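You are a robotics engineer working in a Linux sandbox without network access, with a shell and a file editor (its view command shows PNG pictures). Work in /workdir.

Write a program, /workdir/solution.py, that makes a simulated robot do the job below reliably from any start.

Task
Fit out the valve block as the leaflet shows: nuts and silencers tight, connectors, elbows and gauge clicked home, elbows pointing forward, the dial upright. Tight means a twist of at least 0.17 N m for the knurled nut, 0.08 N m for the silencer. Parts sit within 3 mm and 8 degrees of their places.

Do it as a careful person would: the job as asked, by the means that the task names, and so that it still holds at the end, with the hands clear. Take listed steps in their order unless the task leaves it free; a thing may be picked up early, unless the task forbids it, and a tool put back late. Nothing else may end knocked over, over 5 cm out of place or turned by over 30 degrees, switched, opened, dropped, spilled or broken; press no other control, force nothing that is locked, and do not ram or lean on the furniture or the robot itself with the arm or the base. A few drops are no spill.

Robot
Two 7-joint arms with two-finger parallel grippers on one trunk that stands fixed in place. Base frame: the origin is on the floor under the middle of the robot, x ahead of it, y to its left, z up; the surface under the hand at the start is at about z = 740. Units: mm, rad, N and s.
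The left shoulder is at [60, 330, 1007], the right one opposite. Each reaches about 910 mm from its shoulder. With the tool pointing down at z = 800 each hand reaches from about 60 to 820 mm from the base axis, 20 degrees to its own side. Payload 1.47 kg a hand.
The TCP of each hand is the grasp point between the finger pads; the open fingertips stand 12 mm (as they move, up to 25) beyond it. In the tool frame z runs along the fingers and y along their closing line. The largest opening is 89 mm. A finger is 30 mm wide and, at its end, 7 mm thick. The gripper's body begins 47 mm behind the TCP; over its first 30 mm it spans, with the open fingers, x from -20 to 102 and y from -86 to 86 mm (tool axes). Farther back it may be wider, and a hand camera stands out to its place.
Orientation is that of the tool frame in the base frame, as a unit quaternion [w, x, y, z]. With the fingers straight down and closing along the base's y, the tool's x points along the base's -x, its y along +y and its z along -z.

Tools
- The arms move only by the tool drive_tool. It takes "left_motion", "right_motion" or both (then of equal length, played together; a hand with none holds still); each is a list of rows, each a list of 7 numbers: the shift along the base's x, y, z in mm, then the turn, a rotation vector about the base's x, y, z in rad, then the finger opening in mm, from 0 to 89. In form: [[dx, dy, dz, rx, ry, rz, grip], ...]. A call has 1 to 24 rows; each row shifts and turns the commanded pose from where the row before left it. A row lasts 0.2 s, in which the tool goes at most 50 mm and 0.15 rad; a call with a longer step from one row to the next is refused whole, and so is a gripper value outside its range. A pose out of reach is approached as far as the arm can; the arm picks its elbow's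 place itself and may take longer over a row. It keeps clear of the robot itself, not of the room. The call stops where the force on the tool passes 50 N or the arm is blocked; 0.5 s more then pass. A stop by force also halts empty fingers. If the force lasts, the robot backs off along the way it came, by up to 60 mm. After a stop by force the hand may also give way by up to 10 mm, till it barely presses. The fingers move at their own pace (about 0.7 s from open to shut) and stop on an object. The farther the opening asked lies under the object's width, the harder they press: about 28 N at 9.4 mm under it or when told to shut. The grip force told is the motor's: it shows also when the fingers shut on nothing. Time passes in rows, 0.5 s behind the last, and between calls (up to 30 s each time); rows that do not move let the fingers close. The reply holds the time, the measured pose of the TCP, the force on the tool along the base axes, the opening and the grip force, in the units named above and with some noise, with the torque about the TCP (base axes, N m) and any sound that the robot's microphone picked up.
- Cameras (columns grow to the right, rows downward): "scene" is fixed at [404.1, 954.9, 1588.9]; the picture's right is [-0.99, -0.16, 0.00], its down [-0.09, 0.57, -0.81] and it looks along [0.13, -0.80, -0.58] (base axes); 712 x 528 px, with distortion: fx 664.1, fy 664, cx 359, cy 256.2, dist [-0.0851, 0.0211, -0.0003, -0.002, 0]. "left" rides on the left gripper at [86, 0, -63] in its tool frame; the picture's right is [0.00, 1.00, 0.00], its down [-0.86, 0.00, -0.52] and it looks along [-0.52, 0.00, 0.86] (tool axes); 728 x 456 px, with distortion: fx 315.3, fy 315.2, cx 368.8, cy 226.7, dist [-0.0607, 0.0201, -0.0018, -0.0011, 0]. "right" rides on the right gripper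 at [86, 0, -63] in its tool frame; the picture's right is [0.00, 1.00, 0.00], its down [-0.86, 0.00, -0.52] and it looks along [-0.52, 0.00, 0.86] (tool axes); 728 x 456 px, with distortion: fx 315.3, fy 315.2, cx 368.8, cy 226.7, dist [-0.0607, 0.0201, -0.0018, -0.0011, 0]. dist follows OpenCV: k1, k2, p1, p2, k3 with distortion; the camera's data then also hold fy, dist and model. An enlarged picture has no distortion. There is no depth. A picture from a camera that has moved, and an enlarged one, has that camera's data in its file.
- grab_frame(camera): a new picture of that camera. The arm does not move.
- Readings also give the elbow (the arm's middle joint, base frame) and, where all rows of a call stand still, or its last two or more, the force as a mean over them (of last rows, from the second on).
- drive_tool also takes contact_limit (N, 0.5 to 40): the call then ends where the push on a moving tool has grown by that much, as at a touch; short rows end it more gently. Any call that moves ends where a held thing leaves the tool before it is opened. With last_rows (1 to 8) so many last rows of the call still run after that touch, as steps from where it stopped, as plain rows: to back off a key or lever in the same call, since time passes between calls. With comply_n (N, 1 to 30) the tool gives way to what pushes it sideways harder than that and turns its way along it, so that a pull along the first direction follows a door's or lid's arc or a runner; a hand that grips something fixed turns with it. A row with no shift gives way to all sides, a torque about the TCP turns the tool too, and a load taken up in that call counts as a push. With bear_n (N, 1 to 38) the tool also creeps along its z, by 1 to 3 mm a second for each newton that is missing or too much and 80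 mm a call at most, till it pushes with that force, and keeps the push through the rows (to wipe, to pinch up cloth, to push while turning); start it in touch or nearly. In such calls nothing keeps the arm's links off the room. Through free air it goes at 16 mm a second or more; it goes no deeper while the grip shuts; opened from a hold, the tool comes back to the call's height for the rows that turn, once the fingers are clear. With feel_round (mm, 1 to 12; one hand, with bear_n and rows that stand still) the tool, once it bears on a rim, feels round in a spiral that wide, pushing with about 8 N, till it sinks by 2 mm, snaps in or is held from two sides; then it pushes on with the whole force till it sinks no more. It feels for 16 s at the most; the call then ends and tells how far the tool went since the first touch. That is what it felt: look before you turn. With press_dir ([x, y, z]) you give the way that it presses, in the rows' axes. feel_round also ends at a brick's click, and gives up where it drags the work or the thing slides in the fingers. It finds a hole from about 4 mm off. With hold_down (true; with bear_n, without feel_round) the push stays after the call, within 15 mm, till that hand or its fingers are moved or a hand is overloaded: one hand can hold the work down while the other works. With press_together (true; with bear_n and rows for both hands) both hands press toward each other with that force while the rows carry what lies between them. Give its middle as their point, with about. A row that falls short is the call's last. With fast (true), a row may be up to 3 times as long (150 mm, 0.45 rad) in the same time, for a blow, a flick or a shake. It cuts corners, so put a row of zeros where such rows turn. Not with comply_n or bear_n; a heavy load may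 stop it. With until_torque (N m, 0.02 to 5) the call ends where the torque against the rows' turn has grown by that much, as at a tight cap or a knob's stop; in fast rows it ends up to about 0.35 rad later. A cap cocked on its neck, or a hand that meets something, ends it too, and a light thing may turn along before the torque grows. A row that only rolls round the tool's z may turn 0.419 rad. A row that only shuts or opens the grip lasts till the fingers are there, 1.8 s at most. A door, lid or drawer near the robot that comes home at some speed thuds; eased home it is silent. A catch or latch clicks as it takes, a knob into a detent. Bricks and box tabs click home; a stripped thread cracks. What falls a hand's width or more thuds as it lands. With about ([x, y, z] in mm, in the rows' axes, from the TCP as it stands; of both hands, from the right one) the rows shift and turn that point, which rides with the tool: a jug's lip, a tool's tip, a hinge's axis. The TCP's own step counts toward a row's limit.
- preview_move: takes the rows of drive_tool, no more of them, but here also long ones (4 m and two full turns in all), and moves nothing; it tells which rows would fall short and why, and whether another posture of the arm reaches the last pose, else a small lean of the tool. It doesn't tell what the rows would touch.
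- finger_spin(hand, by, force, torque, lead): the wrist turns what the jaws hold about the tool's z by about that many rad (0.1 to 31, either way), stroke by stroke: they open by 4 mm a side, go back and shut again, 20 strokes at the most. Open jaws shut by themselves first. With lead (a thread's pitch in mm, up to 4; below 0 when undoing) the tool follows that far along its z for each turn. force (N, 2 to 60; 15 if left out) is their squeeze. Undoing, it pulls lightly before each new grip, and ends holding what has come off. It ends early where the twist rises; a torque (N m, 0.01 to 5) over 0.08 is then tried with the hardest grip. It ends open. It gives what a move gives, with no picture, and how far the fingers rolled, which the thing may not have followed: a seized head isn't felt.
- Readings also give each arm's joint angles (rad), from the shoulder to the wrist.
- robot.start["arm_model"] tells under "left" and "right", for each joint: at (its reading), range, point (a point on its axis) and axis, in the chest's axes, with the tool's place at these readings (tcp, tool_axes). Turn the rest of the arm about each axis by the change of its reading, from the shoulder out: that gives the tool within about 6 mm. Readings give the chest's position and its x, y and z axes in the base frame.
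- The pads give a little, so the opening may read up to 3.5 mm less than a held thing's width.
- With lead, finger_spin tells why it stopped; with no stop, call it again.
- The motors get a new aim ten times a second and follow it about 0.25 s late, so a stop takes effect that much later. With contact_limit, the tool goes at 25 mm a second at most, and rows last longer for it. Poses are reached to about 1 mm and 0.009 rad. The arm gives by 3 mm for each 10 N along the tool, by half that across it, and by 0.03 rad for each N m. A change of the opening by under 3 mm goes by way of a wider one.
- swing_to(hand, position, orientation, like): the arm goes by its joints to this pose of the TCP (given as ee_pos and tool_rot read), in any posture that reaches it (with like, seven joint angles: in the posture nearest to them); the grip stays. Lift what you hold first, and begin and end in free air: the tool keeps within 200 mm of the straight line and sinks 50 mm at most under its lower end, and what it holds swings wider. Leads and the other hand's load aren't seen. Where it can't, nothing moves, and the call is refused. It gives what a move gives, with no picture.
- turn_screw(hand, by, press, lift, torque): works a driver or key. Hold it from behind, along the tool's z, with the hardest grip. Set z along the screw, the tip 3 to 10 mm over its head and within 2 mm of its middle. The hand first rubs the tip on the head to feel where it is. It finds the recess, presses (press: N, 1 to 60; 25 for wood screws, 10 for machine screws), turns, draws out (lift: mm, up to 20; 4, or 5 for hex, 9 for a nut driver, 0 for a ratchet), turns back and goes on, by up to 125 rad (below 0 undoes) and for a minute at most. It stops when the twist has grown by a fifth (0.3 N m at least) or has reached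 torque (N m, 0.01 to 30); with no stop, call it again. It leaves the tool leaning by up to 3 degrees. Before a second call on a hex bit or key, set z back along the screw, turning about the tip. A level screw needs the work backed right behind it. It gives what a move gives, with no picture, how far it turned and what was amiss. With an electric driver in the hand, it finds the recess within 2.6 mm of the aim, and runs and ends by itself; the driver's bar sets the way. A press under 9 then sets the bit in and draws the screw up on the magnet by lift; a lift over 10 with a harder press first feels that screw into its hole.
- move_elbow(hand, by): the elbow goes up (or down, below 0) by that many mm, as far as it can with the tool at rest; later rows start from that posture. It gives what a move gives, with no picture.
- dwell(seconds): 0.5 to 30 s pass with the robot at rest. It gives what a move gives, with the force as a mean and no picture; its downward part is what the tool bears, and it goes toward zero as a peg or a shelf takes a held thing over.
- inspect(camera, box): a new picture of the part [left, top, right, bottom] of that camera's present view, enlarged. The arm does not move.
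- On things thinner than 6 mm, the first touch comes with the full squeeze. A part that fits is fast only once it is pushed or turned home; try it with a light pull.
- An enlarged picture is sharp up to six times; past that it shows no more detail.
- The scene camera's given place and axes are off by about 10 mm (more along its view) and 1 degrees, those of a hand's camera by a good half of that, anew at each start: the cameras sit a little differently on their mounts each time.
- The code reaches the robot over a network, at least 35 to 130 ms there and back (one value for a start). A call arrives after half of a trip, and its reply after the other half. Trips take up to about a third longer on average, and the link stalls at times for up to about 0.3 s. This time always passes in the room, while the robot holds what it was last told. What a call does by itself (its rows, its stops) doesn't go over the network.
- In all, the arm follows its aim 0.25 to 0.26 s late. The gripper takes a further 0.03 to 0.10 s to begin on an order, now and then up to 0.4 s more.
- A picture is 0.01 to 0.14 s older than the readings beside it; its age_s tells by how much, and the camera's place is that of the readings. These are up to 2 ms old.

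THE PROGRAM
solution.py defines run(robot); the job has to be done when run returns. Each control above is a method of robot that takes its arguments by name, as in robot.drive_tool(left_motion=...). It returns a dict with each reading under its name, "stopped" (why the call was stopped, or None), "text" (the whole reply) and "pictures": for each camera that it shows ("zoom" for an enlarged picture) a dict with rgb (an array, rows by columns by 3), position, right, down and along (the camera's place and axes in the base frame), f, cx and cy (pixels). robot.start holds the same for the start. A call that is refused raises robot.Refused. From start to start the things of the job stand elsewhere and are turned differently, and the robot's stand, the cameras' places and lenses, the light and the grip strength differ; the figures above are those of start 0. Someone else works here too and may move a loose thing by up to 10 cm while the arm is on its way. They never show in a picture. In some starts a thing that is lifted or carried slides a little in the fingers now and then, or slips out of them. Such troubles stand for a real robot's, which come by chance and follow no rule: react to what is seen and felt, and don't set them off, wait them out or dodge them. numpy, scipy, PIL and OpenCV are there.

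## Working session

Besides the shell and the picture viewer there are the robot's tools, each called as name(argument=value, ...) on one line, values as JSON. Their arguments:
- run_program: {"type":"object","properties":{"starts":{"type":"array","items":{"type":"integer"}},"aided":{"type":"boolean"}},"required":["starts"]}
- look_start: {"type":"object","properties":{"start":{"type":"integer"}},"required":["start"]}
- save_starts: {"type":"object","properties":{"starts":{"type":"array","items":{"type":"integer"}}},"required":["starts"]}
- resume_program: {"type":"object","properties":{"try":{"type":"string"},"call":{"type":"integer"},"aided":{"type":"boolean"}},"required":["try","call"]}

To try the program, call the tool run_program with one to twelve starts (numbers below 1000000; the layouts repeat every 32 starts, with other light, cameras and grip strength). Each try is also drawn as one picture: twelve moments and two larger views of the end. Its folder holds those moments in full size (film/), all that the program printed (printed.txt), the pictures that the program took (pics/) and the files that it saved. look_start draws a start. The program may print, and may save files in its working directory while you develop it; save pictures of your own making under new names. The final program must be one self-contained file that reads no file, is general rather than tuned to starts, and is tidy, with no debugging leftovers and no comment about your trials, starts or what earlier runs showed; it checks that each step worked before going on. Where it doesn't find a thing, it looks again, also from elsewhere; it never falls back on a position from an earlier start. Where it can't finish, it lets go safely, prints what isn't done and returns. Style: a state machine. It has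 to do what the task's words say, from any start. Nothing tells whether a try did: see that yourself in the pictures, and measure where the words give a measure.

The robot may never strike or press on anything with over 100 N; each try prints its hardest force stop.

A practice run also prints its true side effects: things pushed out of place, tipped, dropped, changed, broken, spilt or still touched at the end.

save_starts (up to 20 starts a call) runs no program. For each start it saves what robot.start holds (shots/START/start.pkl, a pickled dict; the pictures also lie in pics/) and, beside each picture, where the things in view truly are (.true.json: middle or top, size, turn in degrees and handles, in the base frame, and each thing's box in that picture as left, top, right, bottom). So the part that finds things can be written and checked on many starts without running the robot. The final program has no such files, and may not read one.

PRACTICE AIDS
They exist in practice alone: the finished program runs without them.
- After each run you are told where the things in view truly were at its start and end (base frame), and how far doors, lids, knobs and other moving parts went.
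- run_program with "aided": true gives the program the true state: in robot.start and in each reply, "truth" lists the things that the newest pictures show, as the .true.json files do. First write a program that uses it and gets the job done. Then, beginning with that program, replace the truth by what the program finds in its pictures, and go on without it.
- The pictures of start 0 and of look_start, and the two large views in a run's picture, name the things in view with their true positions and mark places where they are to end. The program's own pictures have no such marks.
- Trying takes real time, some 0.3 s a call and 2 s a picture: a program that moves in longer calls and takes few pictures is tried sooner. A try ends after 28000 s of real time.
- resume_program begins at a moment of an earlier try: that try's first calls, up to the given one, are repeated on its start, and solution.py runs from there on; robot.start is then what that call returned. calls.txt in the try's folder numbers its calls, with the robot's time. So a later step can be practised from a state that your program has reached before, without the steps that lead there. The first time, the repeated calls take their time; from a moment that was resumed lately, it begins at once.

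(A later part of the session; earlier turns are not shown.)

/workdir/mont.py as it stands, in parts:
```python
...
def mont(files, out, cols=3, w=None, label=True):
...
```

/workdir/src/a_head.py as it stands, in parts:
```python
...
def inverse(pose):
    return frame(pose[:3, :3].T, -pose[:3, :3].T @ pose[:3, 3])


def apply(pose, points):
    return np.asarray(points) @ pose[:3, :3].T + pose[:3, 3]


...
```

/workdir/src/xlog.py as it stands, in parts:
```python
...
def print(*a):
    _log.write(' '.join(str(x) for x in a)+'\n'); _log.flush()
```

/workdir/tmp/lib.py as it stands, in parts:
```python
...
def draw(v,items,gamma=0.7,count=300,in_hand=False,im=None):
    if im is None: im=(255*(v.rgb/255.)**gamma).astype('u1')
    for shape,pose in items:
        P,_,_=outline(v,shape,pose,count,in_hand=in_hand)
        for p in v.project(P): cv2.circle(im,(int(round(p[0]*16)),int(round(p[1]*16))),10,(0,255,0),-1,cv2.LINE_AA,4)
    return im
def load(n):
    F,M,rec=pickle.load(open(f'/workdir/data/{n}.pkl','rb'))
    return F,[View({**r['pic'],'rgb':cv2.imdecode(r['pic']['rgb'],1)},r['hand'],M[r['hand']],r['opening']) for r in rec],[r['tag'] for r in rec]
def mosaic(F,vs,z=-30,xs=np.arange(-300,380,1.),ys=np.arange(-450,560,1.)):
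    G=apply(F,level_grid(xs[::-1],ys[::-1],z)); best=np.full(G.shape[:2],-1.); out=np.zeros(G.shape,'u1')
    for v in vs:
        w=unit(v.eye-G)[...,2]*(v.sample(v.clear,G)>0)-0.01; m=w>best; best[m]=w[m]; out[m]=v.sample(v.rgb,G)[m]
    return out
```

```bash
cd /workdir; cat src/g_edges.py src/h_calib.py src/i_chain.py src/j_room.py src/k_arm.py
```

```text
# ------------------------------------------------------------------------------ edge fitting

def outline(view, shape, pose, count, blockers=(), in_hand=False):
    """Points on the edges that a view should show of a shape: places, outward normals, solids."""
    rims = []
    for index, solid in enumerate(shape.solids):
        if solid.colour is None:
            continue
        corners = apply(pose, solid.corners)
        pixels = view.project(corners)
        start = cv2.convexHull(pixels.astype(np.float32), returnPoints=False)[:, 0]
        if len(start) > 2:
            end = np.roll(start, -1)
            rims.append(np.column_stack([corners[start], corners[end], pixels[end] - pixels[start],
                                         np.full(len(start), index)]))
    rims = np.vstack(rims)
    lengths = norm(rims[:, 3:6] - rims[:, :3])
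    ends = np.cumsum(lengths)
    along = (np.arange(count) + 0.5) * ends[-1] / count
    rim = np.searchsorted(ends, along)
    share = ((ends[rim] - along) / lengths[rim])[:, None]
    points = rims[rim, :3] * share + rims[rim, 3:6] * (1 - share)
    normals = unit(rims[rim, 7:5:-1] * (1, -1))
    owners = rims[rim, 8].astype(int)
    keep = view.shows(view.project(points), 4, not in_hand)
    points, normals, owners = points[keep], normals[keep], owners[keep]
    if len(points):
        back = inverse(pose)
        eye, outward = apply(back, view.eye), normals @ view.pose[:3, :2].T
        inner = shape.cast(eye, apply(back, points - 0.15 * outward))[0]
        outer = shape.cast(eye, apply(back, points + 0.4 * outward))[0]
        keep = (inner == owners) & (shape.labels[outer] != shape.labels[owners])
        keep[keep] = ~hidden(view.eye, points[keep], blockers)
    return points[keep], normals[keep], owners[keep]


def nearest_edges(view, pixels, normals, colours, reach):
    """How far along its normal each point has the likeliest edge (in pixels), and how clear it is."""
    steps = np.arange(-2 * reach - 3, 2 * reach + 3.01, 0.5)
    lines = pixels[:, None] + steps[:, None] * normals[:, None]
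    sideways = normals[:, None, ::-1] * (1.2, -1.2)
    profile = sum(cv2.remap(view.rgb, (lines + k * sideways).astype(np.float32), None, cv2.INTER_LINEAR,
                            borderMode=cv2.BORDER_REPLICATE).astype(np.float32) for k in (-1, 0, 1)) / 3
    profile = cv2.GaussianBlur(profile, (9, 1), 1.4)
    slope = norm(np.gradient(profile, 0.5, axis=1))
    peaks = (slope >= np.roll(slope, 1, 1)) & (slope > np.roll(slope, -1, 1))
    peaks[:, :4] = peaks[:, -4:] = False
    merit = peaks * np.minimum(slope, 20) * np.exp(-0.5 * (steps / reach) ** 2)
    merit *= colour_drop(view, profile, colours)
    best, rows = merit.argmax(1).clip(1, len(steps) - 2), np.arange(len(pixels))
    before, at, after = (slope[rows, best + k] for k in (-1, 0, 1))
    offsets = steps[best] + np.clip(0.25 * (before - after) / np.minimum(before - 2 * at + after, -1e-6), -0.5, 0.5)
    return offsets, np.minimum(1, at / 6) * (merit[rows, best] > 0)


@dataclass
class Fit:
    pose: np.ndarray
    support: float              # the share of the expected edges that the pictures show
    information: np.ndarray     # of a shift and a turn about the shape's centre


def fit_edges(shape, guess, views, reaches, spread, count=300, blockers=(), in_hand=False):
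    """Moves a shape until its edges lie on those of the pictures.

    reaches: how far to search in each round. spread: how far the guess may be off, as three
    shifts and three turns, or as a covariance matrix.
    """
    spread = np.asarray(spread, float)
    prior = np.linalg.inv(spread) if spread.ndim == 2 else np.diag(spread ** -2.0)
    anchor, pose = apply(guess, shape.centre), guess
    support, information = 0.0, np.zeros((6, 6))
    for reach in reaches:
        centre = apply(pose, shape.centre)
        information, pull, met, expected = np.zeros((6, 6)), np.zeros(6), 0.0, 0
        for view in views:
            points, normals, owners = outline(view, shape, pose, count, blockers, in_hand)
            if len(points) < 5:
                continue
            scale = view.scale_at(points.mean(0))
            colours = [shape.solids[k].colour for k in owners]
            offsets, clarity = nearest_edges(view, view.project(points), normals, colours, max(1.0, reach * scale))
            seen = apply(inverse(view.pose), points)
            slopes = np.column_stack([normals, -(normals * seen[:, :2]).sum(1) / seen[:, 2]])
            slopes = (slopes * view.focal / seen[:, 2:]) @ view.pose[:3, :3].T
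            rows = np.hstack([slopes, np.cross(points - centre, slopes)])
            noise = math.hypot(0.7, 0.25 * scale) * 2
            weights = clarity / (1 + (offsets / max(0.8, 0.7 * reach * scale)) ** 2) ** 2 / noise ** 2
            information += rows.T @ (rows * weights[:, None])
            pull += rows.T @ (weights * offsets)
            met += (clarity * (np.abs(offsets) < max(1.0, 0.5 * scale))).sum()
            expected += len(points)
        drift = np.concatenate([centre - anchor, turn_of(pose @ inverse(guess))])
        pose = nudge(pose, np.linalg.solve(information + prior, pull - prior @ drift), centre)
        support = met / max(expected, 20)
    return Fit(pose, support, information)


def match_marks(view, guess, extent):
    """The likeliest poses of the fixture near a guess, by its dark holes and rings."""
    cell, border = 2.0, 110
    side = int(extent / cell) + border
    xs, ys = (guess[k, 3] + cell * np.arange(-side, side + 1) for k in (0, 1))
    darkness = {}
    for z in (1.0, RACK_TOP):
        grid = level_grid(xs, ys, guess[2, 3] + z)
        grey = view.sample(view.rgb, grid).astype(np.float32).mean(2)
        around = cv2.morphologyEx(grey, cv2.MORPH_CLOSE, np.ones((11, 11)))
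        dark = np.clip((around - grey) / (around + 20), 0, 0.35) * view.sample(view.clear, grid)
        dark = cv2.GaussianBlur(dark, (0, 0), 1.0)
        darkness[z] = cv2.dilate(dark, np.ones((3, 3))) - cv2.blur(dark, (13, 13))
    span = 2 * (side - border) + 1
    yaws = heading(guess[:3, 0]) + np.radians([-6, -4, -2, -1, 0, 1, 2, 4, 6])
    votes = np.zeros((len(yaws), span, span), np.float32)
    for layer, yaw in zip(votes, yaws):
        for mark in apply(turn(yaw * Z), FIXTURE_MARKS):
            i, j = np.round(mark[:2] / cell).astype(int) + border
            layer += darkness[1.0 if mark[2] > -1 else RACK_TOP][i:i + span, j:j + span]
    poses = []
    for _ in range(3):
        k, i, j = np.unravel_index(votes.argmax(), votes.shape)
        poses.append(shift(xs[i + border], ys[j + border], guess[2, 3]) @ turn(yaws[k] * Z))
        votes[:, max(i - 6, 0):i + 7, max(j - 6, 0):j + 7] = -9
    return poses


def sight_fixture(view, guess, extent):
    """The fixture's pose as one picture tells it, or None where too little of it shows."""
    fits = []
    for pose in match_marks(view, guess, extent):
        if view.shows(view.project(apply(pose, FIXTURE_MARKS))).sum() >= 7:
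            fits.append(fit_edges(FIXTURE, pose, [view], (5, 4, 3, 2, 1.2, 0.8, 0.6), [6, 6, 8, 0.015, 0.015, 0.02], 900))
            if fits[-1].support > 0.85:
                break
    return max((fit for fit in fits if fit.support > 0.72), key=lambda fit: fit.support, default=None)


# ------------------------------------------------------------------------------- calibration

def calibrate(sightings, guess):
    """The fixture's pose and the cameras' mounts that agree best with all sightings of the fixture.

    A sighting is (hand, the camera's told pose, the fixture as that camera saw it, information).
    """
    hands = ("left", "right")
    slack = np.diag([0.25, 0.25, 0.25, 0.0012, 0.0012, 0.0012]) ** 2
    roots = [np.linalg.cholesky(np.linalg.inv(np.linalg.inv(information + 1e-6 * np.eye(6)) + slack)).T
             for *_, information in sightings]

    def unpack(values):
        poses = [shift(*values[k:k + 3]) @ turn(values[k + 3:k + 6]) for k in (0, 6, 12)]
        return guess @ poses[0], dict(zip(hands, poses[1:]))

    def misfit(values):
        fixture, mounts = unpack(values)
        errors = [values[6:] / np.tile([5, 5, 5, 0.008, 0.008, 0.008], 2), fixture[2, :2] / 0.004,
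                  [(fixture[2, 3] - BENCH_Z - BLOCK_HEIGHT) / 2.0]]
        for (hand, told, seen, _), root in zip(sightings, roots):
            found = told @ mounts[hand] @ seen
            errors.append(root @ np.concatenate([apply(found, FIXTURE.centre) - apply(fixture, FIXTURE.centre),
                                                 turn_of(found @ inverse(fixture))]))
        return np.concatenate(errors)

    result = least_squares(misfit, np.zeros(18), x_scale=np.tile([1, 1, 1, 0.003, 0.003, 0.003], 3), loss="soft_l1",
                           f_scale=2.0)
    return unpack(result.x)


# -------------------------------------------------------------------------------- kinematics

DOWN = frame(np.diag([-1.0, 1.0, -1.0]))
# Balls that cover the right arm's links: link, place from the shoulder with all joints at 0, radius.
ARM_BALLS = np.array([(1, 0, 85, 0, 62), (1, 0, 75, 70, 55), (1, 0, 30, 140, 55), (2, 0, 0, 200, 55),
                      (2, 52.5, 5, 293, 62), (3, 52.5, -75, 293, 55), (3, 20, -65, 350, 52),
                      (3, -10, -25, 400, 52), (4, -25, 0, 470, 48), (4, -25, -45, 530, 38),
                      (4, -25, -80, 580, 35), (4, -25, -72, 635, 42), (5, -25, 5, 635, 50),
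                      (5, -101, 0, 635, 46), (5, -101, 0, 690, 42)])


class Chain:
    """The seven joints of an arm. Its methods take many postures or poses at a time."""

    def __init__(self, model, chest):
        self.limits = np.array(model["range"]) + (0.1, -0.1)
        self.limits[3, 0], self.limits[4] = 0.7, (-1.9, 1.9)
        self.set_joints(unit(np.array(model["axis"])) @ chest[:3, :3].T, apply(chest, model["point"]))
        undo = self.links(-np.array([model["at"]]))[0]
        tool = frame(Rotation.from_matrix(np.array(model["tool_axes"]).T).as_matrix(), model["tcp"])
        self.tool = undo[6] @ chest @ tool
        self.set_joints(np.einsum("jab,jb->ja", undo[:, :3, :3], self.axes),
                        np.einsum("jab,jb->ja", undo[:, :3, :3], self.points) + undo[:, :3, 3])
        self.shoulder = self.points[1]
        self.ball_places = self.shoulder + ARM_BALLS[:, 1:4] * (1, -np.sign(self.shoulder[1]), 1)

    def set_joints(self, axes, points):
        self.axes, self.points = axes, points
        self.twists = np.zeros((7, 4, 4))
        self.twists[:, :3, :3] = np.cross(np.eye(3), axes[:, None])
        self.twists[:, :3, 3] = np.cross(points, axes)

    def links(self, joints):
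        """How each link is moved from where it lies with all joints at 0."""
        angles = joints[..., None, None]
        moved = np.eye(4) + np.sin(angles) * self.twists + (1 - np.cos(angles)) * (self.twists @ self.twists)
        for k in range(1, 7):
            moved[:, k] = moved[:, k - 1] @ moved[:, k]
        return moved

    def tool_poses(self, joints):
        return self.links(joints)[:, 6] @ self.tool

    def balls(self, joints):
        moved = self.links(joints)[:, ARM_BALLS[:, 0].astype(int)]
        return np.einsum("nkab,kb->nka", moved[..., :3, :3], self.ball_places) + moved[..., :3, 3]

    def solve(self, poses, swivel=0.0):
        """Postures for poses of the tool, with the third joint at swivel, and which of them exist."""
        free = [0, 1, 3, 4, 5]
        outward = poses[:, :3, 3] - 200 * poses[:, :3, 2] - self.shoulder
        joints = np.tile([0.0, 0.0, swivel, 2.0, 0.0, 1.0, 0.0], (len(poses), 1))
        joints[:, 0] = np.arctan2(outward[:, 1], outward[:, 0]) * self.axes[0, 2] - swivel
        for _ in range(18):
            links = self.links(joints)
            tools = links[:, 6] @ self.tool
            errors = np.hstack([(poses[:, :3, 3] - tools[:, :3, 3]) / 300, poses[:, :3, 2] - tools[:, :3, 2]])
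            links = links[:, free]
            axes = np.einsum("njab,jb->nja", links[..., :3, :3], self.axes[free])
            points = np.einsum("njab,jb->nja", links[..., :3, :3], self.points[free]) + links[..., :3, 3]
            slopes = np.concatenate([np.cross(axes, tools[:, None, :3, 3] - points) / 300,
                                     np.cross(axes, tools[:, None, :3, 2])], 2)
            steps = np.linalg.solve(slopes @ slopes.transpose(0, 2, 1) + 2e-3 * np.eye(5), slopes @ errors[..., None])
            joints[:, free] += steps[..., 0] / np.maximum(1, np.abs(steps).max(1) / 0.5)
            joints = np.clip(joints, *self.limits.T)
        roll = np.einsum("nab,na->nb", tools[:, :3, :2], poses[:, :3, 0])
        joints[:, 6] = np.arctan2(roll[:, 1], roll[:, 0]) * np.sign(self.axes[6] @ self.tool[:3, 2])
        return joints, (norm(errors) < 0.004) & (np.abs(joints[:, 6]) < self.limits[6, 1])


# --------------------------------------------------------------------------------- obstacles

class Relief:
    """The height of whatever stands on the bench, over a square round a point."""

    def __init__(self, items, centre, radius, cell, floor):
        self.cell, self.corner = cell, np.asarray(centre[:2], float) - radius
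        size = int(2 * radius / cell) + 1
        self.heights = np.full((size, size), floor, np.float32)
        self.grown = {0: self.heights}
        for shape, pose in items:
            if np.abs(apply(pose, shape.centre)[:2] - centre[:2]).max() < radius + shape.radius:
                for solid in shape.solids:
                    self.add(solid, pose)

    def add(self, solid, pose):
        cells = (apply(pose, solid.corners)[:, :2] - self.corner) / self.cell
        low = np.maximum(np.floor(cells.min(0)), 0).astype(int)
        high = np.minimum(np.ceil(cells.max(0)) + 1, len(self.heights)).astype(int)
        if (high <= low).any():
            return
        planes = (solid.planes @ inverse(pose)).astype(np.float32)
        xs, ys = (np.float32(self.corner[k] + self.cell * np.arange(low[k], high[k])) for k in (0, 1))
        slack = 0.35 * self.cell * norm(planes[:, :2]) - planes[:, 3]
        rise = np.where(np.abs(planes[:, 2]) < 1e-4, 1e-4, planes[:, 2])
        levels = (slack - planes[:, 0] * xs[:, None, None] - planes[:, 1] * ys[:, None]) / rise
        top, bottom = levels[..., rise > 0].min(2), levels[..., rise < 0].max(2)
        patch = self.heights[low[0]:high[0], low[1]:high[1]]
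        np.maximum(patch, np.where(top >= bottom, top, 0), out=patch)

    def at(self, points, margin=0):
        """The greatest height within a margin to the side of each point."""
        if margin not in self.grown:
            reach = np.arange(-int(margin / self.cell), int(margin / self.cell) + 1) * self.cell
            kernel = (np.hypot(*np.meshgrid(reach, reach)) <= margin + 0.01).astype(np.uint8)
            self.grown[margin] = cv2.dilate(self.heights, kernel)
        cells = np.clip((points[..., :2] - self.corner) / self.cell + 0.5, 0, len(self.heights) - 1).astype(np.int32)
        return self.grown[margin][cells[..., 0], cells[..., 1]]

    def clears(self, points, margin, over):
        """For rows of points: whether all of a row stand clear of the relief."""
        return (points[..., 2] - self.at(points, margin)).min(-1) >= over


def spread_out(poses, points):
    """The same points at each of many poses."""
    return np.float32(points) @ np.float32(poses[:, :3, :3]).transpose(0, 2, 1) + np.float32(poses[:, None, :3, 3])


def distance_to(items, points):
    """About how far points, in an array of any shape, lie from the nearest of some items."""
    flat = points.reshape(-1, 3)
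    return np.min([shape.distances(apply(inverse(pose), flat)).min(0) for shape, pose in items], 0).reshape(
        points.shape[:-1])


# ---------------------------------------------------------------------------------- the arms

class Setback(Exception):
    """A step did not work out, and the state machine has to take stock."""


class Arm:
    """One arm: what it last reported, what it was last told, and its plain moves."""

    def __init__(self, robot, hand):
        self.robot, self.hand = robot, hand
        start = robot.start
        self.chain = Chain(start["arm_model"][hand], frame(np.array(start["chest axes"]).T, start["chest position"]))
        self.lens = start["pictures"][hand]
        self.mount = np.eye(4)
        self.heard = ""
        self.note(start)
        self.aim, self.grip = self.pose, WIDEST

    def note(self, reply):
        """Takes in a reply. Gives why the call was stopped, or None."""
        w, x, y, z = reply[self.hand + "_tool_rot"]
        self.pose = frame(Rotation.from_quat([x, y, z, w]).as_matrix(), reply[self.hand + "_ee_pos"])
        self.joints = np.array(reply[self.hand + "_joint angles"])
        self.opening = reply[self.hand + "_width"]
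        self.force = np.array(reply[self.hand + "_contact_force"])
        self.torque = np.array(reply[self.hand + "_ft_torque"])
        self.heard += " ".join(re.findall(r"heard: .*", reply.get("text", "")))
        return reply.get("stopped")

    def rows(self, steps, **options):
        """Plays rows of a shift and a turn, with the grip as last set."""
        motion = [[*map(float, step), float(self.grip)] for step in steps]
        stopped = self.note(self.robot.drive_tool(**{self.hand + "_motion": motion}, **options))
        if stopped or "bear_n" in options:
            self.aim = self.pose
        else:
            for step in steps:
                self.aim = nudge(self.aim, np.asarray(step, float), self.aim[:3, 3])
        return stopped

    def rest(self, count, **options):
        return self.rows(np.zeros((count, 6)), **options)

        self.grip = min(opening, WIDEST)
        return self.rest(1)

    def drive(self, pose, stride, **options):
        """Goes straight to a pose in rows no longer than stride."""
        way = np.concatenate([pose[:3, 3] - self.aim[:3, 3], turn_of(pose @ inverse(self.aim))])
        count = int(max(norm(way[:3]) / stride, norm(way[3:]) / 0.1)) + 1
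        for done in range(0, count, 24):
            stopped = self.rows([way / count] * min(24, count - done), **options)
            if stopped:
                return stopped
        return None

    def swing(self, pose, joints):
        x, y, z, w = Rotation.from_matrix(pose[:3, :3]).as_quat().tolist()
        try:
            stopped = self.note(self.robot.swing_to(hand=self.hand, position=pose[:3, 3].tolist(),
                                                    orientation=[w, x, y, z], like=joints.tolist()))
        except self.robot.Refused as refusal:
            raise Setback(f"the {self.hand} arm cannot go there: {refusal}") from refusal
        self.aim = self.pose if stopped else pose
        if stopped:
            raise Setback(f"the {self.hand} arm was stopped: {stopped}")

    def picture(self, target, span):
        """An enlarged picture, about span mm high, round a point."""
        size = np.array(self.lens["rgb"].shape[1::-1])
        seen = apply(inverse(self.pose @ CAMERA_IN_TOOL @ self.mount), target)
        half = size * np.clip(span * self.lens["f"] / seen[2] / size[1], 1 / 6, 1) / 2
        middle = np.clip(seen[:2] / seen[2] * self.lens["f"] + (self.lens["cx"], self.lens["cy"]), half, size - half)
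        reply = self.robot.inspect(camera=self.hand, box=[*(middle - half).tolist(), *(middle + half).tolist()])
        return View(reply["pictures"]["zoom"], self.hand, self.mount, self.opening)

    def first_picture(self):
        """The start picture, rid of its distortion."""
        f, cx, cy = (self.lens[key] for key in ("f", "cx", "cy"))
        matrix = np.array([[f, 0, cx], [0, f, cy], [0, 0, 1]], float)
        rgb = cv2.undistort(self.lens["rgb"], matrix, np.array(self.lens.get("dist", np.zeros(5)), float))
        return View({**self.lens, "rgb": rgb}, self.hand, self.mount, self.opening)
```

```bash
cd /workdir; cat src/m_pilot.py src/xs.py src/xlog.py solution.py tmp/lib.py tmp/prep.py tmp/a.py mont.py; cat src/xe.py
```

```text
# ---------------------------------------------------------------------------- getting around

TRAVEL_Z = BENCH_Z + 175
SWIVELS = (0.0, 0.35, -0.35, 0.7)


def viewing_poses(target, distances):
    """Poses of the tool, from all sides, at which its camera has a point in view."""
    poses = []
    for yaw, lean in itertools.product(np.arange(12) * math.pi / 6 - 0.15, (0, 0.27, 0.54)):
        tool = turn(yaw * Z) @ turn(lean * Y) @ DOWN
        camera = tool @ CAMERA_IN_TOOL
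        for below, distance in itertools.product((-0.25, 0, 0.25), distances):
            line = camera[:3, :3] @ (0, math.sin(below), math.cos(below))
            poses.append(shift(*(target - distance * line - camera[:3, 3])) @ tool)
    return np.array(poses)


class Pilot:
    """Takes the arms from place to place without touching anything."""

    def __init__(self, robot, world):
        self.world = world
        self.arms = {hand: Arm(robot, hand) for hand in ("right", "left")}

    def arm_room(self, arm, joints):
        """How far the arm's links stay from the wall, the leaflet and what is on the bench."""
        balls = arm.chain.balls(joints)
        gaps = np.minimum(distance_to(self.world.tall(), balls), balls[..., 2] - BENCH_Z - 90) - ARM_BALLS[:, 4]
        camera = spread_out(arm.chain.tool_poses(joints), [(90, 0, -77)])
        own = norm(balls[:, :12] - camera) - ARM_BALLS[:12, 4] - 35
        return np.minimum(gaps.min(1), own.min(1))

    def postures(self, arm, poses):
        """Postures for poses of the tool, and which of them the arm can take clear of the room."""
        joints, found = np.zeros((len(poses), 7)), np.zeros(len(poses), bool)
        open_cases = np.arange(len(poses))
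        for swivel in SWIVELS:
            if len(open_cases):
                joints[open_cases], reached = arm.chain.solve(poses[open_cases], swivel)
                found[open_cases] = reached & (self.arm_room(arm, joints[open_cases]) > 14)
                open_cases = open_cases[reached & ~found[open_cases]]
        return joints, found

    def in_free_air(self, poses, opening, load=None):
        """At which poses the hand, and the points of its load, have room to spare all round."""
        points = hand_points(round(opening))
        points = spread_out(poses, points if load is None else np.vstack([points, load]))
        return self.world.overview().clears(points, 12, 12) & (distance_to(self.world.tall(), points).min(1) > 6)

    def way_is_free(self, arm, start, end, load):
        joints = np.linspace(start, end, int(np.abs(end - start).max() / 0.04) + 3)[1:]
        return (self.arm_room(arm, joints) > min(8, self.arm_room(arm, start[None])[0] - 1)).all() and \
            self.in_free_air(arm.chain.tool_poses(joints), arm.opening, load).all()

    def lifted(self, arm, pose):
        """Stops above a pose, as (pose, joints): straight up as far as the arm reaches, or drawn in."""
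        inward = unit((arm.chain.shoulder - pose[:3, 3]) * (1, 1, 0))
        height = max(TRAVEL_Z - pose[2, 3], 30)
        poses = np.array([shift(*(inward * back + Z * height * share)) @ pose
                          for back, share in ((0, 1), (0, 0.6), (40, 1), (40, 0.6), (90, 1))])
        joints, found = self.postures(arm, poses)
        return list(zip(poses[found], joints[found]))[:2]

    def route(self, arm, pose, joints, load):
        """The stops of a free way to a pose, or None."""
        side = np.sign(arm.chain.shoulder[1])
        hubs = np.array([shift(360, 230 * side, 1010) @ turn(1.57 * side * k * Z) @ DOWN for k in (1, 2, 3)])
        hubs = list(zip(hubs, self.postures(arm, hubs)[0]))
        ups, downs = self.lifted(arm, arm.pose), self.lifted(arm, pose)
        stops = [(arm.pose, arm.joints), *ups, *hubs, *downs, (pose, joints)]
        ways = {0: []}
        for _ in range(4):
            for start, end in itertools.product(list(ways), range(len(stops) - 1, 0, -1)):
                if end not in ways and self.way_is_free(arm, stops[start][1], stops[end][1], load):
                    ways[end] = ways[start] + [stops[end]]
                    if end == len(stops) - 1:
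                        return ways[end]
        return None

    def travel(self, arm, pose, load=None):
        """Brings the tool from free air to a pose in free air."""
        for other in self.arms.values():
            if other is not arm:
                self.park(other)
        self.follow_route(arm, pose, load)

    def follow_route(self, arm, pose, load=None):
        joints, found = self.postures(arm, pose[None])
        stops = self.route(arm, pose, joints[0], load) if found[0] else None
        if stops is None:
            raise Setback(f"no free way for the {arm.hand} arm")
        for stop in stops:
            arm.swing(*stop)

    def park(self, arm):
        side = np.sign(arm.chain.shoulder[1])
        place = shift(300, 400, 1080) if side > 0 else shift(290, -350, 1080)
        if norm(arm.aim[:3, 3] - place[:3, 3]) > 10:
            self.follow_route(arm, place @ turn(side * 0.8 * Z) @ DOWN)

    def glide(self, arm, pose, within=9.0):
        """A short, exact move by the joints, repeated until the tool stands within a tolerance."""
        joints, found = self.postures(arm, pose[None])
        if not found[0] or np.abs(joints[0] - arm.joints).max() > 1.2:
            raise Setback(f"the {arm.hand} arm does not reach")
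        for _ in range(4):
            arm.swing(pose, joints[0])
            if norm((arm.pose - pose)[:2, 3]) < within:
                break

    def look(self, arm, target, span, distances, cost):
        """A picture of a point from the reachable place that costs least. None if there is none."""
        poses = viewing_poses(target, distances)
        joints, found = self.postures(arm, poses)
        found[found] = self.in_free_air(poses[found], arm.opening)
        costs = cost(poses @ CAMERA_IN_TOOL) + 0.1 * norm(joints - arm.joints)
        for k in sorted(np.flatnonzero(found), key=costs.__getitem__)[:3]:
            try:
                self.travel(arm, poses[k])
            except Setback:
                continue
            return arm.picture(target, span)
        return None


exec(open('/workdir/tmp/lib.py').read())
exec(open('/workdir/src/xlog.py').read())
ROOM=Shape([Solid(box((-900,600),(-500,-405),(-30,900)),None),Solid(box((-680,-560),(-410,-385),(340,470)),None)])
LEAF=Shape([Solid([(x,y,z) for y in (-300,900) for x,z in ((100,-30),(260,270),(500,270),(500,-30))],None)])
LOW=Shape([Solid(box((-280,300),(-405,800),(-30,45)),None)])
class W0:
    fixture=shift(570,-140,770)
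    def tall(s): return [(ROOM,s.fixture),(LEAF,s.fixture)]
    def overview(s): return Relief([(LOW,s.fixture)],s.fixture[:3,3],700,8.,740)
def run(robot):
    w=W0(); p=Pilot(robot,w); rec=[]
    fits=[sight_fixture(a.first_picture(),w.fixture,200) for a in p.arms.values()]
    w.fixture=max((f for f in fits if f),key=lambda f:f.support).pose
    w.fixture=shift(*w.fixture[:2,3],770)@turn(heading(w.fixture[:3,0])*Z)
    print([f and (f.pose[:3,3],f.support) for f in fits])
    def keep(v,tag):
        print(tag,v and (apply(inverse(w.fixture),v.eye),v.pose[:3,2],v.focal,v.size),time.process_time())
        if v: rec.append(dict(tag=tag,hand=v.hand,opening=v.opening,pic=dict(rgb=v.rgb,f=v.focal,cx=v.middle[0],cy=v.middle[1],position=v.told[:3,3],right=v.told[:3,0],down=v.told[:3,1],along=v.told[:3,2])))
    for hand,ys,cy in (('right',(-290,-100),-20),('left',(100,300),60)):
        a=p.arms[hand]; side=1 if hand=='left' else -1
        for yaw,lean in ((0,0.5),(1.57,0.0),(3.14,0.3),(4.6,0.3)):
            tg=apply(w.fixture,(-65,cy,0)); want=turn(side*yaw*Z)@turn((0.54-lean)*Y)@DOWN@CAMERA_IN_TOOL
            keep(p.look(a,tg,280,(260,),lambda c:3*norm(turn_of(c@inverse(want)))+2*norm(np.cross(c[:,:3,2],unit(tg-c[:,:3,3])))),'cal')
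        for k,y in enumerate(ys):
            for x in (-170,-30,110)[::1-2*k]:
                tg=apply(w.fixture,(x,y,-30))
                keep(p.look(a,tg,330,(300,),lambda c:3*norm(unit(c[:,:3,3]-tg)-Z)+np.abs(c[:,0,0])+2*norm(np.cross(c[:,:3,2],unit(tg-c[:,:3,3])))),'survey')
    pickle.dump((w.fixture,rec),open('survey.pkl','wb'))
_log=open('log.txt','w')
def print(*a):
    _log.write(' '.join(str(x) for x in a)+'\n'); _log.flush()
exec(open('/workdir/src/xs.py').read())

_run=run
def run(robot): _run(robot)
import os; os.environ['OMP_NUM_THREADS']='1'
import glob,pickle,sys,time,json
for _f in sorted(glob.glob('/workdir/src/[a-w]_*.py')): exec(compile(open(_f).read(),_f,'exec'))
sys.path.insert(0,'/workdir')
from mont import mont
np.set_printoptions(suppress=True,precision=2,linewidth=170)
if 'colour_drop' not in globals():
    def colour_drop(view,profile,colours): return 1.0
def undist(c):
    if 'dist' not in c: return c
    K=np.array([[c['f'],0,c['cx']],[0,c['fy'],c['cy']],[0,0,1]]); K2=K.copy(); K2[1,1]=c['f']
    return {**c,'rgb':cv2.undistort(c['rgb'],K,np.array(c['dist']),None,K2)}
def draw(v,items,gamma=0.7,count=300,in_hand=False,im=None):
    if im is None: im=(255*(v.rgb/255.)**gamma).astype('u1')
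    for shape,pose in items:
        P,_,_=outline(v,shape,pose,count,in_hand=in_hand)
        for p in v.project(P): cv2.circle(im,(int(round(p[0]*16)),int(round(p[1]*16))),10,(0,255,0),-1,cv2.LINE_AA,4)
    return im
def load(n):
    F,M,rec=pickle.load(open(f'/workdir/data/{n}.pkl','rb'))
    return F,[View({**r['pic'],'rgb':cv2.imdecode(r['pic']['rgb'],1)},r['hand'],M[r['hand']],r['opening']) for r in rec],[r['tag'] for r in rec]
def mosaic(F,vs,z=-30,xs=np.arange(-300,380,1.),ys=np.arange(-450,560,1.)):
    G=apply(F,level_grid(xs[::-1],ys[::-1],z)); best=np.full(G.shape[:2],-1.); out=np.zeros(G.shape,'u1')
    for v in vs:
        w=unit(v.eye-G)[...,2]*(v.sample(v.clear,G)>0)-0.01; m=w>best; best[m]=w[m]; out[m]=v.sample(v.rgb,G)[m]
    return out
exec(open('tmp/lib.py').read())
for d in sys.argv[1:]:
    n=int(d.split('start')[1]); F,rec=pickle.load(open(d+'/survey.pkl','rb'))
    if not rec: continue
    vs=[View(r['pic'],r['hand'],np.eye(4),r['opening']) for r in rec]; sg=[]; sup=''
    t=time.time()
    for v,r in zip(vs,rec):
        f=sight_fixture(v,F,30); sup+=' %s'%('--' if f is None else '%2d'%(f.support*99))
        if f: sg.append((v.hand,v.told,inverse(v.pose)@f.pose,f.information))
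    F,M=calibrate(sg,F)
    res=np.array([(told@M[h]@seen)[:3,3]-F[:3,3] for h,told,seen,_ in sg])
    print(n,sup,F[:3,3],np.degrees(turn_of(F)),'res',np.median(abs(res),0),abs(res).max(0),'%.1f'%(time.time()-t))
    for r in rec: r['pic']['rgb']=cv2.imencode('.png',r['pic']['rgb'])[1]
    pickle.dump((F,M,rec),open(f'data/{n}.pkl','wb'))
exec(open('tmp/lib.py').read())
ims=[]
for n,ks in ((10,(1,2,3)),(8,(0,2,3))):
    F,vs,tags=load(n)
    for k in ks:
        v=vs[k]; M=inverse(v.told)@v.pose; print(M[:3,3],turn_of(M)*1000)
        f=fit_edges(FIXTURE,F,[v],(3,2,1.2,.8,.6),[6,6,8,.015,.015,.02],900); print(n,k,f.support,f.pose[:3,3]-F[:3,3])
        v.set_mount(np.eye(4)); print([ (p[:3,3]-F[:3,3],round(heading(p[:3,0]),2)) for p in match_marks(v,F,30)]); v.set_mount(M)
        ims.append(draw(v,[(FIXTURE,f.pose)],count=900))
F,vs,tags=load(3)
for k in (4,5,6): ims.append(draw(vs[k],[]))
mont(ims,'tmp/m.png',3,640)
import sys, numpy as np
from PIL import Image, ImageDraw
def mont(files, out, cols=3, w=None, label=True):
    ims=[Image.open(f).convert('RGB') if isinstance(f,str) else Image.fromarray(f) for f in files]
    if w: ims=[i.resize((w,int(i.height*w/i.width)),Image.LANCZOS) for i in ims]
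    W=max(i.width for i in ims);H=max(i.height for i in ims)
    rows=(len(ims)+cols-1)//cols
    M=Image.new('RGB',(W*cols,H*rows))
    d=ImageDraw.Draw(M)
    for k,i in enumerate(ims):
        M.paste(i,((k%cols)*W,(k//cols)*H))
        if label:
            t=files[k].split('/')[-1] if isinstance(files[k],str) else str(k)
            d.text(((k%cols)*W+3,(k//cols)*H+3),t,fill=(255,255,0))
    M.save(out)
if __name__=='__main__':
    mont(sys.argv[4:],sys.argv[1],int(sys.argv[2]),int(sys.argv[3]) or None)
exec(open('/workdir/tmp/lib.py').read())
exec(open('/workdir/src/xlog.py').read()); exec(open('/workdir/src/x0.py').read()); exec(open('/workdir/src/xk.py').read())
class E:
    def __init__(s,robot,cal,h='right'):
        s.b=setup(robot); s.r=robot; s.h=h; s.F,M=pickle.load(open(cal,'rb')); s.M=M[h]; s.g=89; s.n=0
    def T(s): return frame(s.b.R(s.h),s.b.pos(s.h))
    def rep(s,tag,r):
        s.b.take(r); h=s.h
        L=[l for l in r['text'].split('\n') if not l.startswith(('left_','right_','chest','t:','right joints','stopped'))]
        print(tag,'t',r['t'],'blk',apply(inverse(s.F),s.b.pos(h)),'F',r[h+'_contact_force'],'Tq',r[h+'_ft_torque'],'w',r[h+'_width'],r[h+'_finger_force'],'q7',r[h+'_joint angles'][6],'stop',r['stopped'],'|',' / '.join(L))
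        return r
    def rows(s,rows,tag='',**kw):
        return s.rep(tag,s.r.drive_tool(**{s.h+'_motion':[[float(v) for v in r] for r in rows]},**kw))
    def go(s,T,step=30,tag='go',n=1,**kw):
        for _ in range(1):
            C=s.C; d=T[:3,3]-C[:3,3]; w=turn_of(T@inverse(C))
            k=max(1,int(math.ceil(norm(d)/step)),int(math.ceil(norm(w)/0.14)))
            r=s.rows([list(d/k)+list(w/k)+[s.g]]*k,tag,**kw)
            C=s.T(); s.C=C if r['stopped'] or 'bear_n' in kw else T; print('    err',C[:3,3]-T[:3,3],turn_of(C@inverse(T))*1000)
        return r
    def grip(s,w):
        s.g=w; return s.rows([[0]*6+[w]],'grip')
    def swing(s,T,tol=9):
        s.C=T
        for k in range(4):
            swing(s.b,s.h,T[:3,3],T[:3,:3])
            if norm((s.T()-T)[:2,3])<tol: break
    def view(s,pt,size,tag):
        C=s.T()@CAMERA_IN_TOOL@s.M; p=apply(inverse(C),pt); u=p[:2]/p[2]*315+[368,227]; half=max(60,size/p[2]*315*0.8)
        u=np.clip(u,[half,half*.626],[728-half,456-half*.626])
        pic=shot(s.b,s.h,[u[0]-half,u[1]-half*.626,u[0]+half,u[1]+half*.626],tag)
        return View(pic,s.h,s.M,s.b.last[s.h+'_width'])
    def save(s,v,items,in_hand=False):
        s.n+=1; cv2.imwrite('v%03d_%d.png'%(s.b.last['t'],s.n),draw(v,items,in_hand=in_hand)[...,::-1])
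    def pick(s,shape,P,zt,yaw,w,opening,dx=0):
        """zt: fingertip height in the part frame"""
        G=lambda P:frame(rz(yaw(P))@DOWN,apply(P,[dx,0,zt+fingertip(w)]))
        s.swing(raised(G(P),110)); 
        v=s.view(apply(P,shape.centre),60,'pre'); f=fit_edges(shape,P,[v],(3,3,2,1,.6,.4,.3),[4,4,.3,.003,.003,.1]); s.save(v,[(shape,f.pose)])
        print('fit',f.support,f.pose[:3,3]-P[:3,3],turn_of(f.pose@inverse(P))); P=f.pose
        s.grip(opening)
        s.go(raised(G(P),30),n=2); s.go(G(P),step=10,contact_limit=5); s.grip(0); s.rows([[0]*7]*3,'still'); H=inverse(s.T())@P
        s.go(raised(s.C,100))
        return s.inhand(shape,H)
    def inhand(s,shape,H):
        T=s.T(); v=s.view(apply(T@H,shape.centre),60,'hand'); f=fit_edges(shape,T@H,[v],(2,1.5,1,.6,.4,.3,.2),[2,2,2,.05,.05,.05],in_hand=True); s.save(v,[(shape,f.pose)],True)
        H2=inverse(T)@f.pose; print('inhand',f.support,H[:3,3],H2[:3,3],turn_of(H2@inverse(H))*1000,'sd',np.sqrt(np.diag(np.linalg.inv(f.information+np.eye(6)*1e-3)))*[1,1,1,1e3,1e3,1e3])
        return H2
    def above(s,shape,H,seat,up):
        T=seat@inverse(H); s.swing(raised(T,up+70)); s.swing(raised(T,up),0.5)
        v=s.view(seat[:3,3]+Z*up/2,100,'above')
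        f=fit_edges(FIXTURE,s.F,[v],(1.5,1,.6,.4),[1,1,.3,.002,.002,.002],900,[(shape,s.T()@H)]); print('fixture',f.support,apply(f.pose@inverse(s.F),seat[:3,3])-seat[:3,3])
        s.save(v,[(FIXTURE,f.pose),(shape,s.T()@H)],True)
        return T
    def depth(s,H,seat): print('    part rel seat',(inverse(seat)@s.T()@H)[:3,3],turn_of(inverse(seat)@s.T()@H)*1000)
```

```bash
cd /workdir; cat > tmp/a.py <<'E'
exec(open('tmp/lib.py').read())
ims=[]
for n in (3,6):
    F,vs,tags=load(n)
    m=mosaic(F,[v for v,t in zip(vs,tags) if t=='survey'])
    ims.append((255*(m/255.)**0.7).astype('u1'))
mont(ims,'tmp/m.png',1,None)
E
python3 tmp/a.py; python3 -c "
import json;d=json.load(open('/workdir/shots/3/pics/'+sorted(f for f in __import__('os').listdir('/workdir/shots/3/pics') if 'true' in f)[0]));print(json.dumps(d)[:1500])"; ls shots/3/pics
```

```text
{"time_s": 0.0, "things": [{"name": "solenoid coil", "centre": [596.0, -15.0, 757.0], "size": [30.0, 57.0, 34.0], "yaw": 157.0, "tilt": 0, "foot_top_z": [740.0, 774.0], "box": [327, 215, 378, 256]}, {"name": "solenoid coil", "centre": [720.0, 177.0, 761.0], "size": [30.0, 57.0, 34.0], "yaw": -99.0, "tilt": 0, "foot_top_z": [744.0, 778.0], "box": [469, 287, 498, 331]}, {"name": "solenoid coil", "centre": [735.0, -16.0, 757.0], "size": [30.0, 57.0, 34.0], "yaw": -1.0, "tilt": 0, "foot_top_z": [740.0, 774.0], "box": [337, 316, 376, 332]}, {"name": "solenoid coil", "centre": [631.0, 247.0, 761.0], "size": [30.0, 57.0, 34.0], "yaw": -117.0, "tilt": 0, "foot_top_z": [744.0, 778.0], "box": [525, 235, 573, 288]}, {"name": "knurled nut", "centre": [473.0, -292.0, 746.0], "size": [25.0, 24.0, 13.0], "yaw": -172.0, "tilt": 0, "foot_top_z": [740.0, 753.0], "box": [84, 129, 114, 154]}, {"name": "coil connector", "centre": [738.0, -197.0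, 754.0], "size": [22.0, 22.0, 29.0], "yaw": -171.0, "tilt": 0, "foot_top_z": [740.0, 769.0], "box": [227, 316, 248, 325]}, {"name": "blue elbow", "centre": [555.0, -331.0, 751.0], "size": [14.0, 27.0, 35.0], "yaw": -109.0, "tilt": 90, "foot_top_z": [744.0, 758.0], "box": [81, 192, 110, 220]}, {"name": "knurled nut", "centre": [658.0, -387.0, 750.0], "size": [25.0, 24.0, 13.0], "yaw": 130.0, "tilt": 0, "foot_top_z": [744.0, 757.0], "box": [80, 265, 104, 283]}, {"name": "coil connector", "centre": [434.0, -427.0, 754.0], "size": [22.0, 22.0, 29.0], "yaw": 12
000_left.json
000_left.png
000_left.true.json
000_right.json
000_right.png
000_right.true.json
000_scene.json
000_scene.png
000_scene.true.json
```

View /workdir/tmp/m.png

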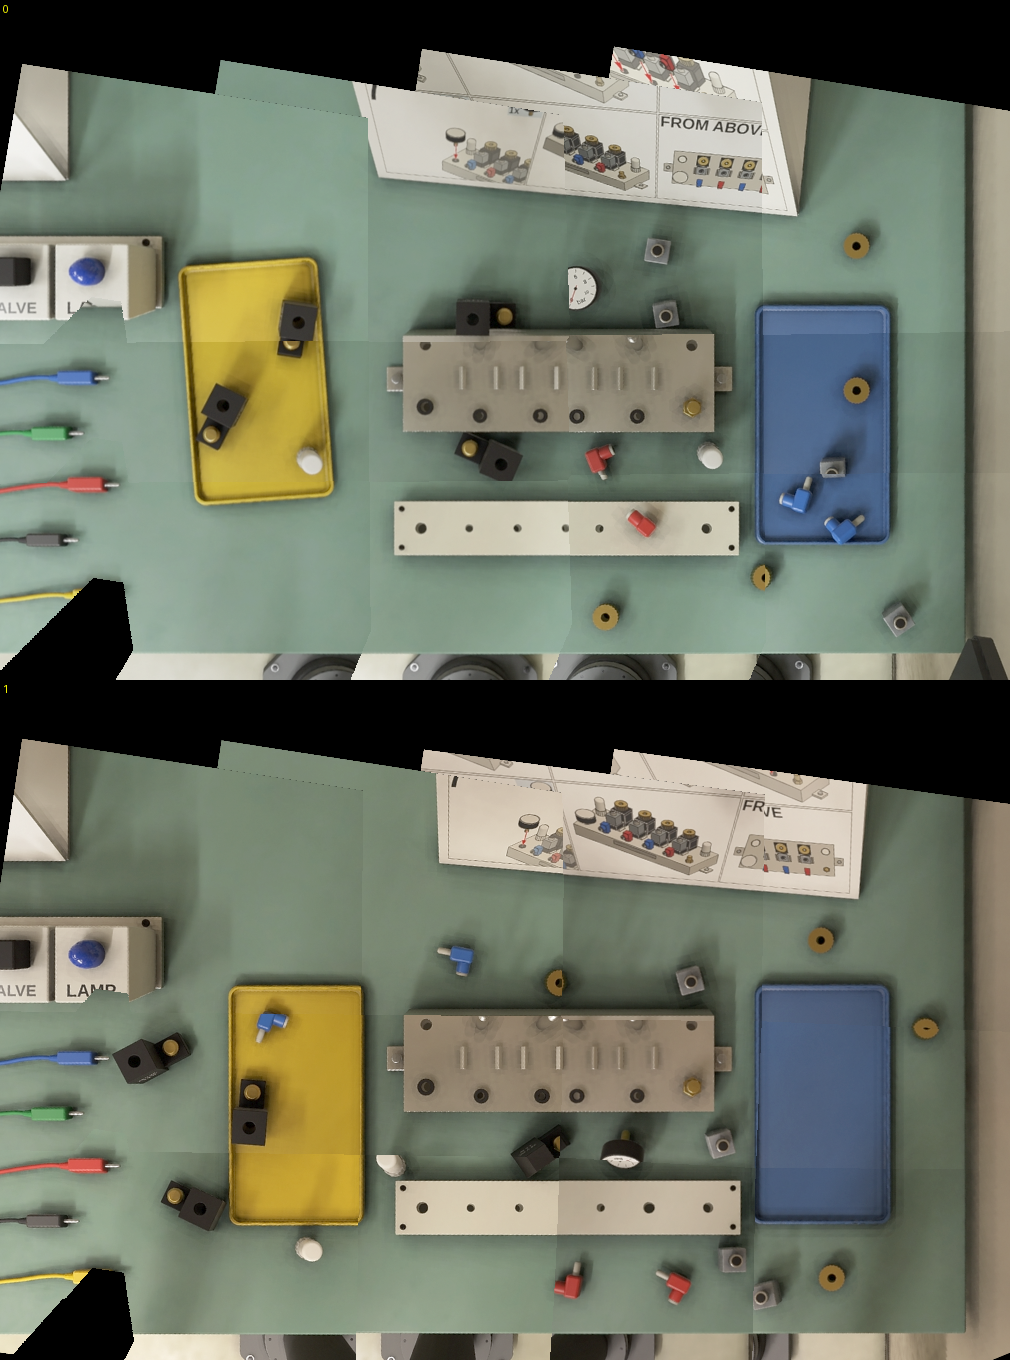

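```bash
cd /workdir; cat > tmp/a.py <<'E'
import json,glob,collections
for n in range(16):
    T={}
    for c in ('scene','left','right'):
        for t in json.load(open(f'shots/{n}/pics/000_{c}.true.json'))['things']:
            T[(t['name'],tuple(t['centre']))]=t
    by=collections.defaultdict(list)
    for t in T.values(): by[t['name']].append((t.get('tilt'),int(t['foot_top_z'][0]-740)))
    print(n,' | '.join(k.split()[-1][:4]+':'+' '.join(f'{a}' + (f'@{b}' if b not in (0,4) else '') for a,b in v) for k,v in sorted(by.items())))
E
python3 tmp/a.py
```

```text
0 elbo:90 97@2 | conn:0 0 0 0 | nut:0 0 0 0 | elbo:90 90 | coil:0 0 0 0
1 elbo:90 90 | conn:0 0 0 0 | nut:0 0 0 0 | elbo:90 6@6 | coil:0 0 0 0
2 elbo:90 90 | conn:0 0 0 0 | nut:0 0 0 0 | elbo:90 101@-2 | coil:0 0 0 0
3 elbo:90 79@-3 | conn:0 0 0 0 | nut:0 0 0 0 | elbo:90 0@7 | coil:0 0 0 0
4 elbo:90 90 | conn:0 0 0 0 | nut:0 0 0 0 | elbo:90 90 | coil:0 0 0 0
5 elbo:90 90 | conn:0 0 0 0 | nut:0 0 0 0 | elbo:90 90 | coil:0 0 0 0
6 elbo:90 90 | conn:0 0 0 0 | nut:0 0 0 0 | elbo:90 90 | coil:0 0 0 0
7 elbo:180 90 | conn:0 0 0 0 | nut:0 0 0 0 | elbo:90 104 | coil:0 0 0 0
8 elbo:90 90 | conn:0 0 0 0 | nut:0 0 0 0 | elbo:90 94@3 | coil:0 0 0 0
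9 elbo:92@2 90 | conn:0 0 0 0 | nut:0 0 0 0 | elbo:180 90 | coil:0 0 0 0
10 elbo:75@-3 90 | conn:0 0 0 0 | nut:0 0 0 0 | elbo:90@10 90 | coil:0 0 0 0
11 elbo:90 90@10 | conn:0 0 0 0 | nut:0 0 0 0 | elbo:90 90 | coil:0 0 0 0
12 elbo:90 59@-14 | conn:0 0 0 0 | nut:0 0 0 0 | elbo:90 90 | coil:0 0 0 0
13 elbo:90 90 | conn:0 0 0 0 | nut:0 0 0 0 | elbo:90 90 | coil:0 0 0 0
14 elbo:90@10 90 | conn:0 0 0 0 | nut:0 0 0 0 | elbo:90 90 | coil:0 0 0 0
15 elbo:90 90 | conn:0 0 0 0 | nut:0 0 0 0 | elbo:90 90 | coil:0 0 0 0
```

```bash
cd /workdir; cat > tmp/a.py <<'E'
exec(open('tmp/lib.py').read())
F,vs,tags=load(6)
ims=[draw(v,[]) for v,t in zip(vs,tags)]
mont([ims[k] for k in (1,2,5,8,9,14)],'tmp/m.png',2,728)
for v in vs: print(v.hand,apply(inverse(F),v.eye),v.pose[:3,2],v.focal)
E
python3 tmp/a.py
```

```text
right [-198.71   -0.98  219.65] [ 0.52 -0.07 -0.85] 402.5
right [-62.19 -21.9  257.25] [ 0.   -0.01 -1.  ] 401.8
right [  3.74 -36.94 246.65] [-0.27  0.04 -0.96] 401.7
right [-42.12 -90.36 247.15] [-0.1   0.25 -0.96] 402.1
right [-177.83 -290.73  267.44] [ 0.01  0.01 -1.  ] 393.0
right [ -37.93 -291.97  266.95] [ 0.01  0.01 -1.  ] 393.1
right [ 108.6  -298.2   266.46] [-0.01 -0.   -1.  ] 393.1
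right [ 111.04 -107.69  266.58] [-0.01 -0.01 -1.  ] 393.1
right [ -30.73 -106.46  267.19] [-0.   -0.01 -1.  ] 393.9
right [-174.4   -98.84  267.77] [ 0.01  0.   -1.  ] 393.5
left [-193.66   72.65  212.86] [ 0.51 -0.07 -0.86] 402.0
left [-61.7   53.78 249.28] [ 0. -0. -1.] 402.7
left [  4.93  49.76 238.7 ] [-0.26  0.04 -0.96] 402.1
left [-57.86 125.48 238.79] [-0.04 -0.26 -0.96] 401.2
left [-166.44  100.97  260.03] [ 0.01 -0.   -1.  ] 394.2
left [-25.12  98.79 258.93] [ 0.  0. -1.] 392.9
left [114.69  97.85 257.74] [ 0.  0. -1.] 392.3
left [116.46 298.01 258.36] [ 0.01  0.   -1.  ] 393.5
left [-22.76 299.35 258.75] [ 0.  0. -1.] 393.0
left [-162.93  301.19  259.15] [ 0.01  0.   -1.  ] 393.5
```

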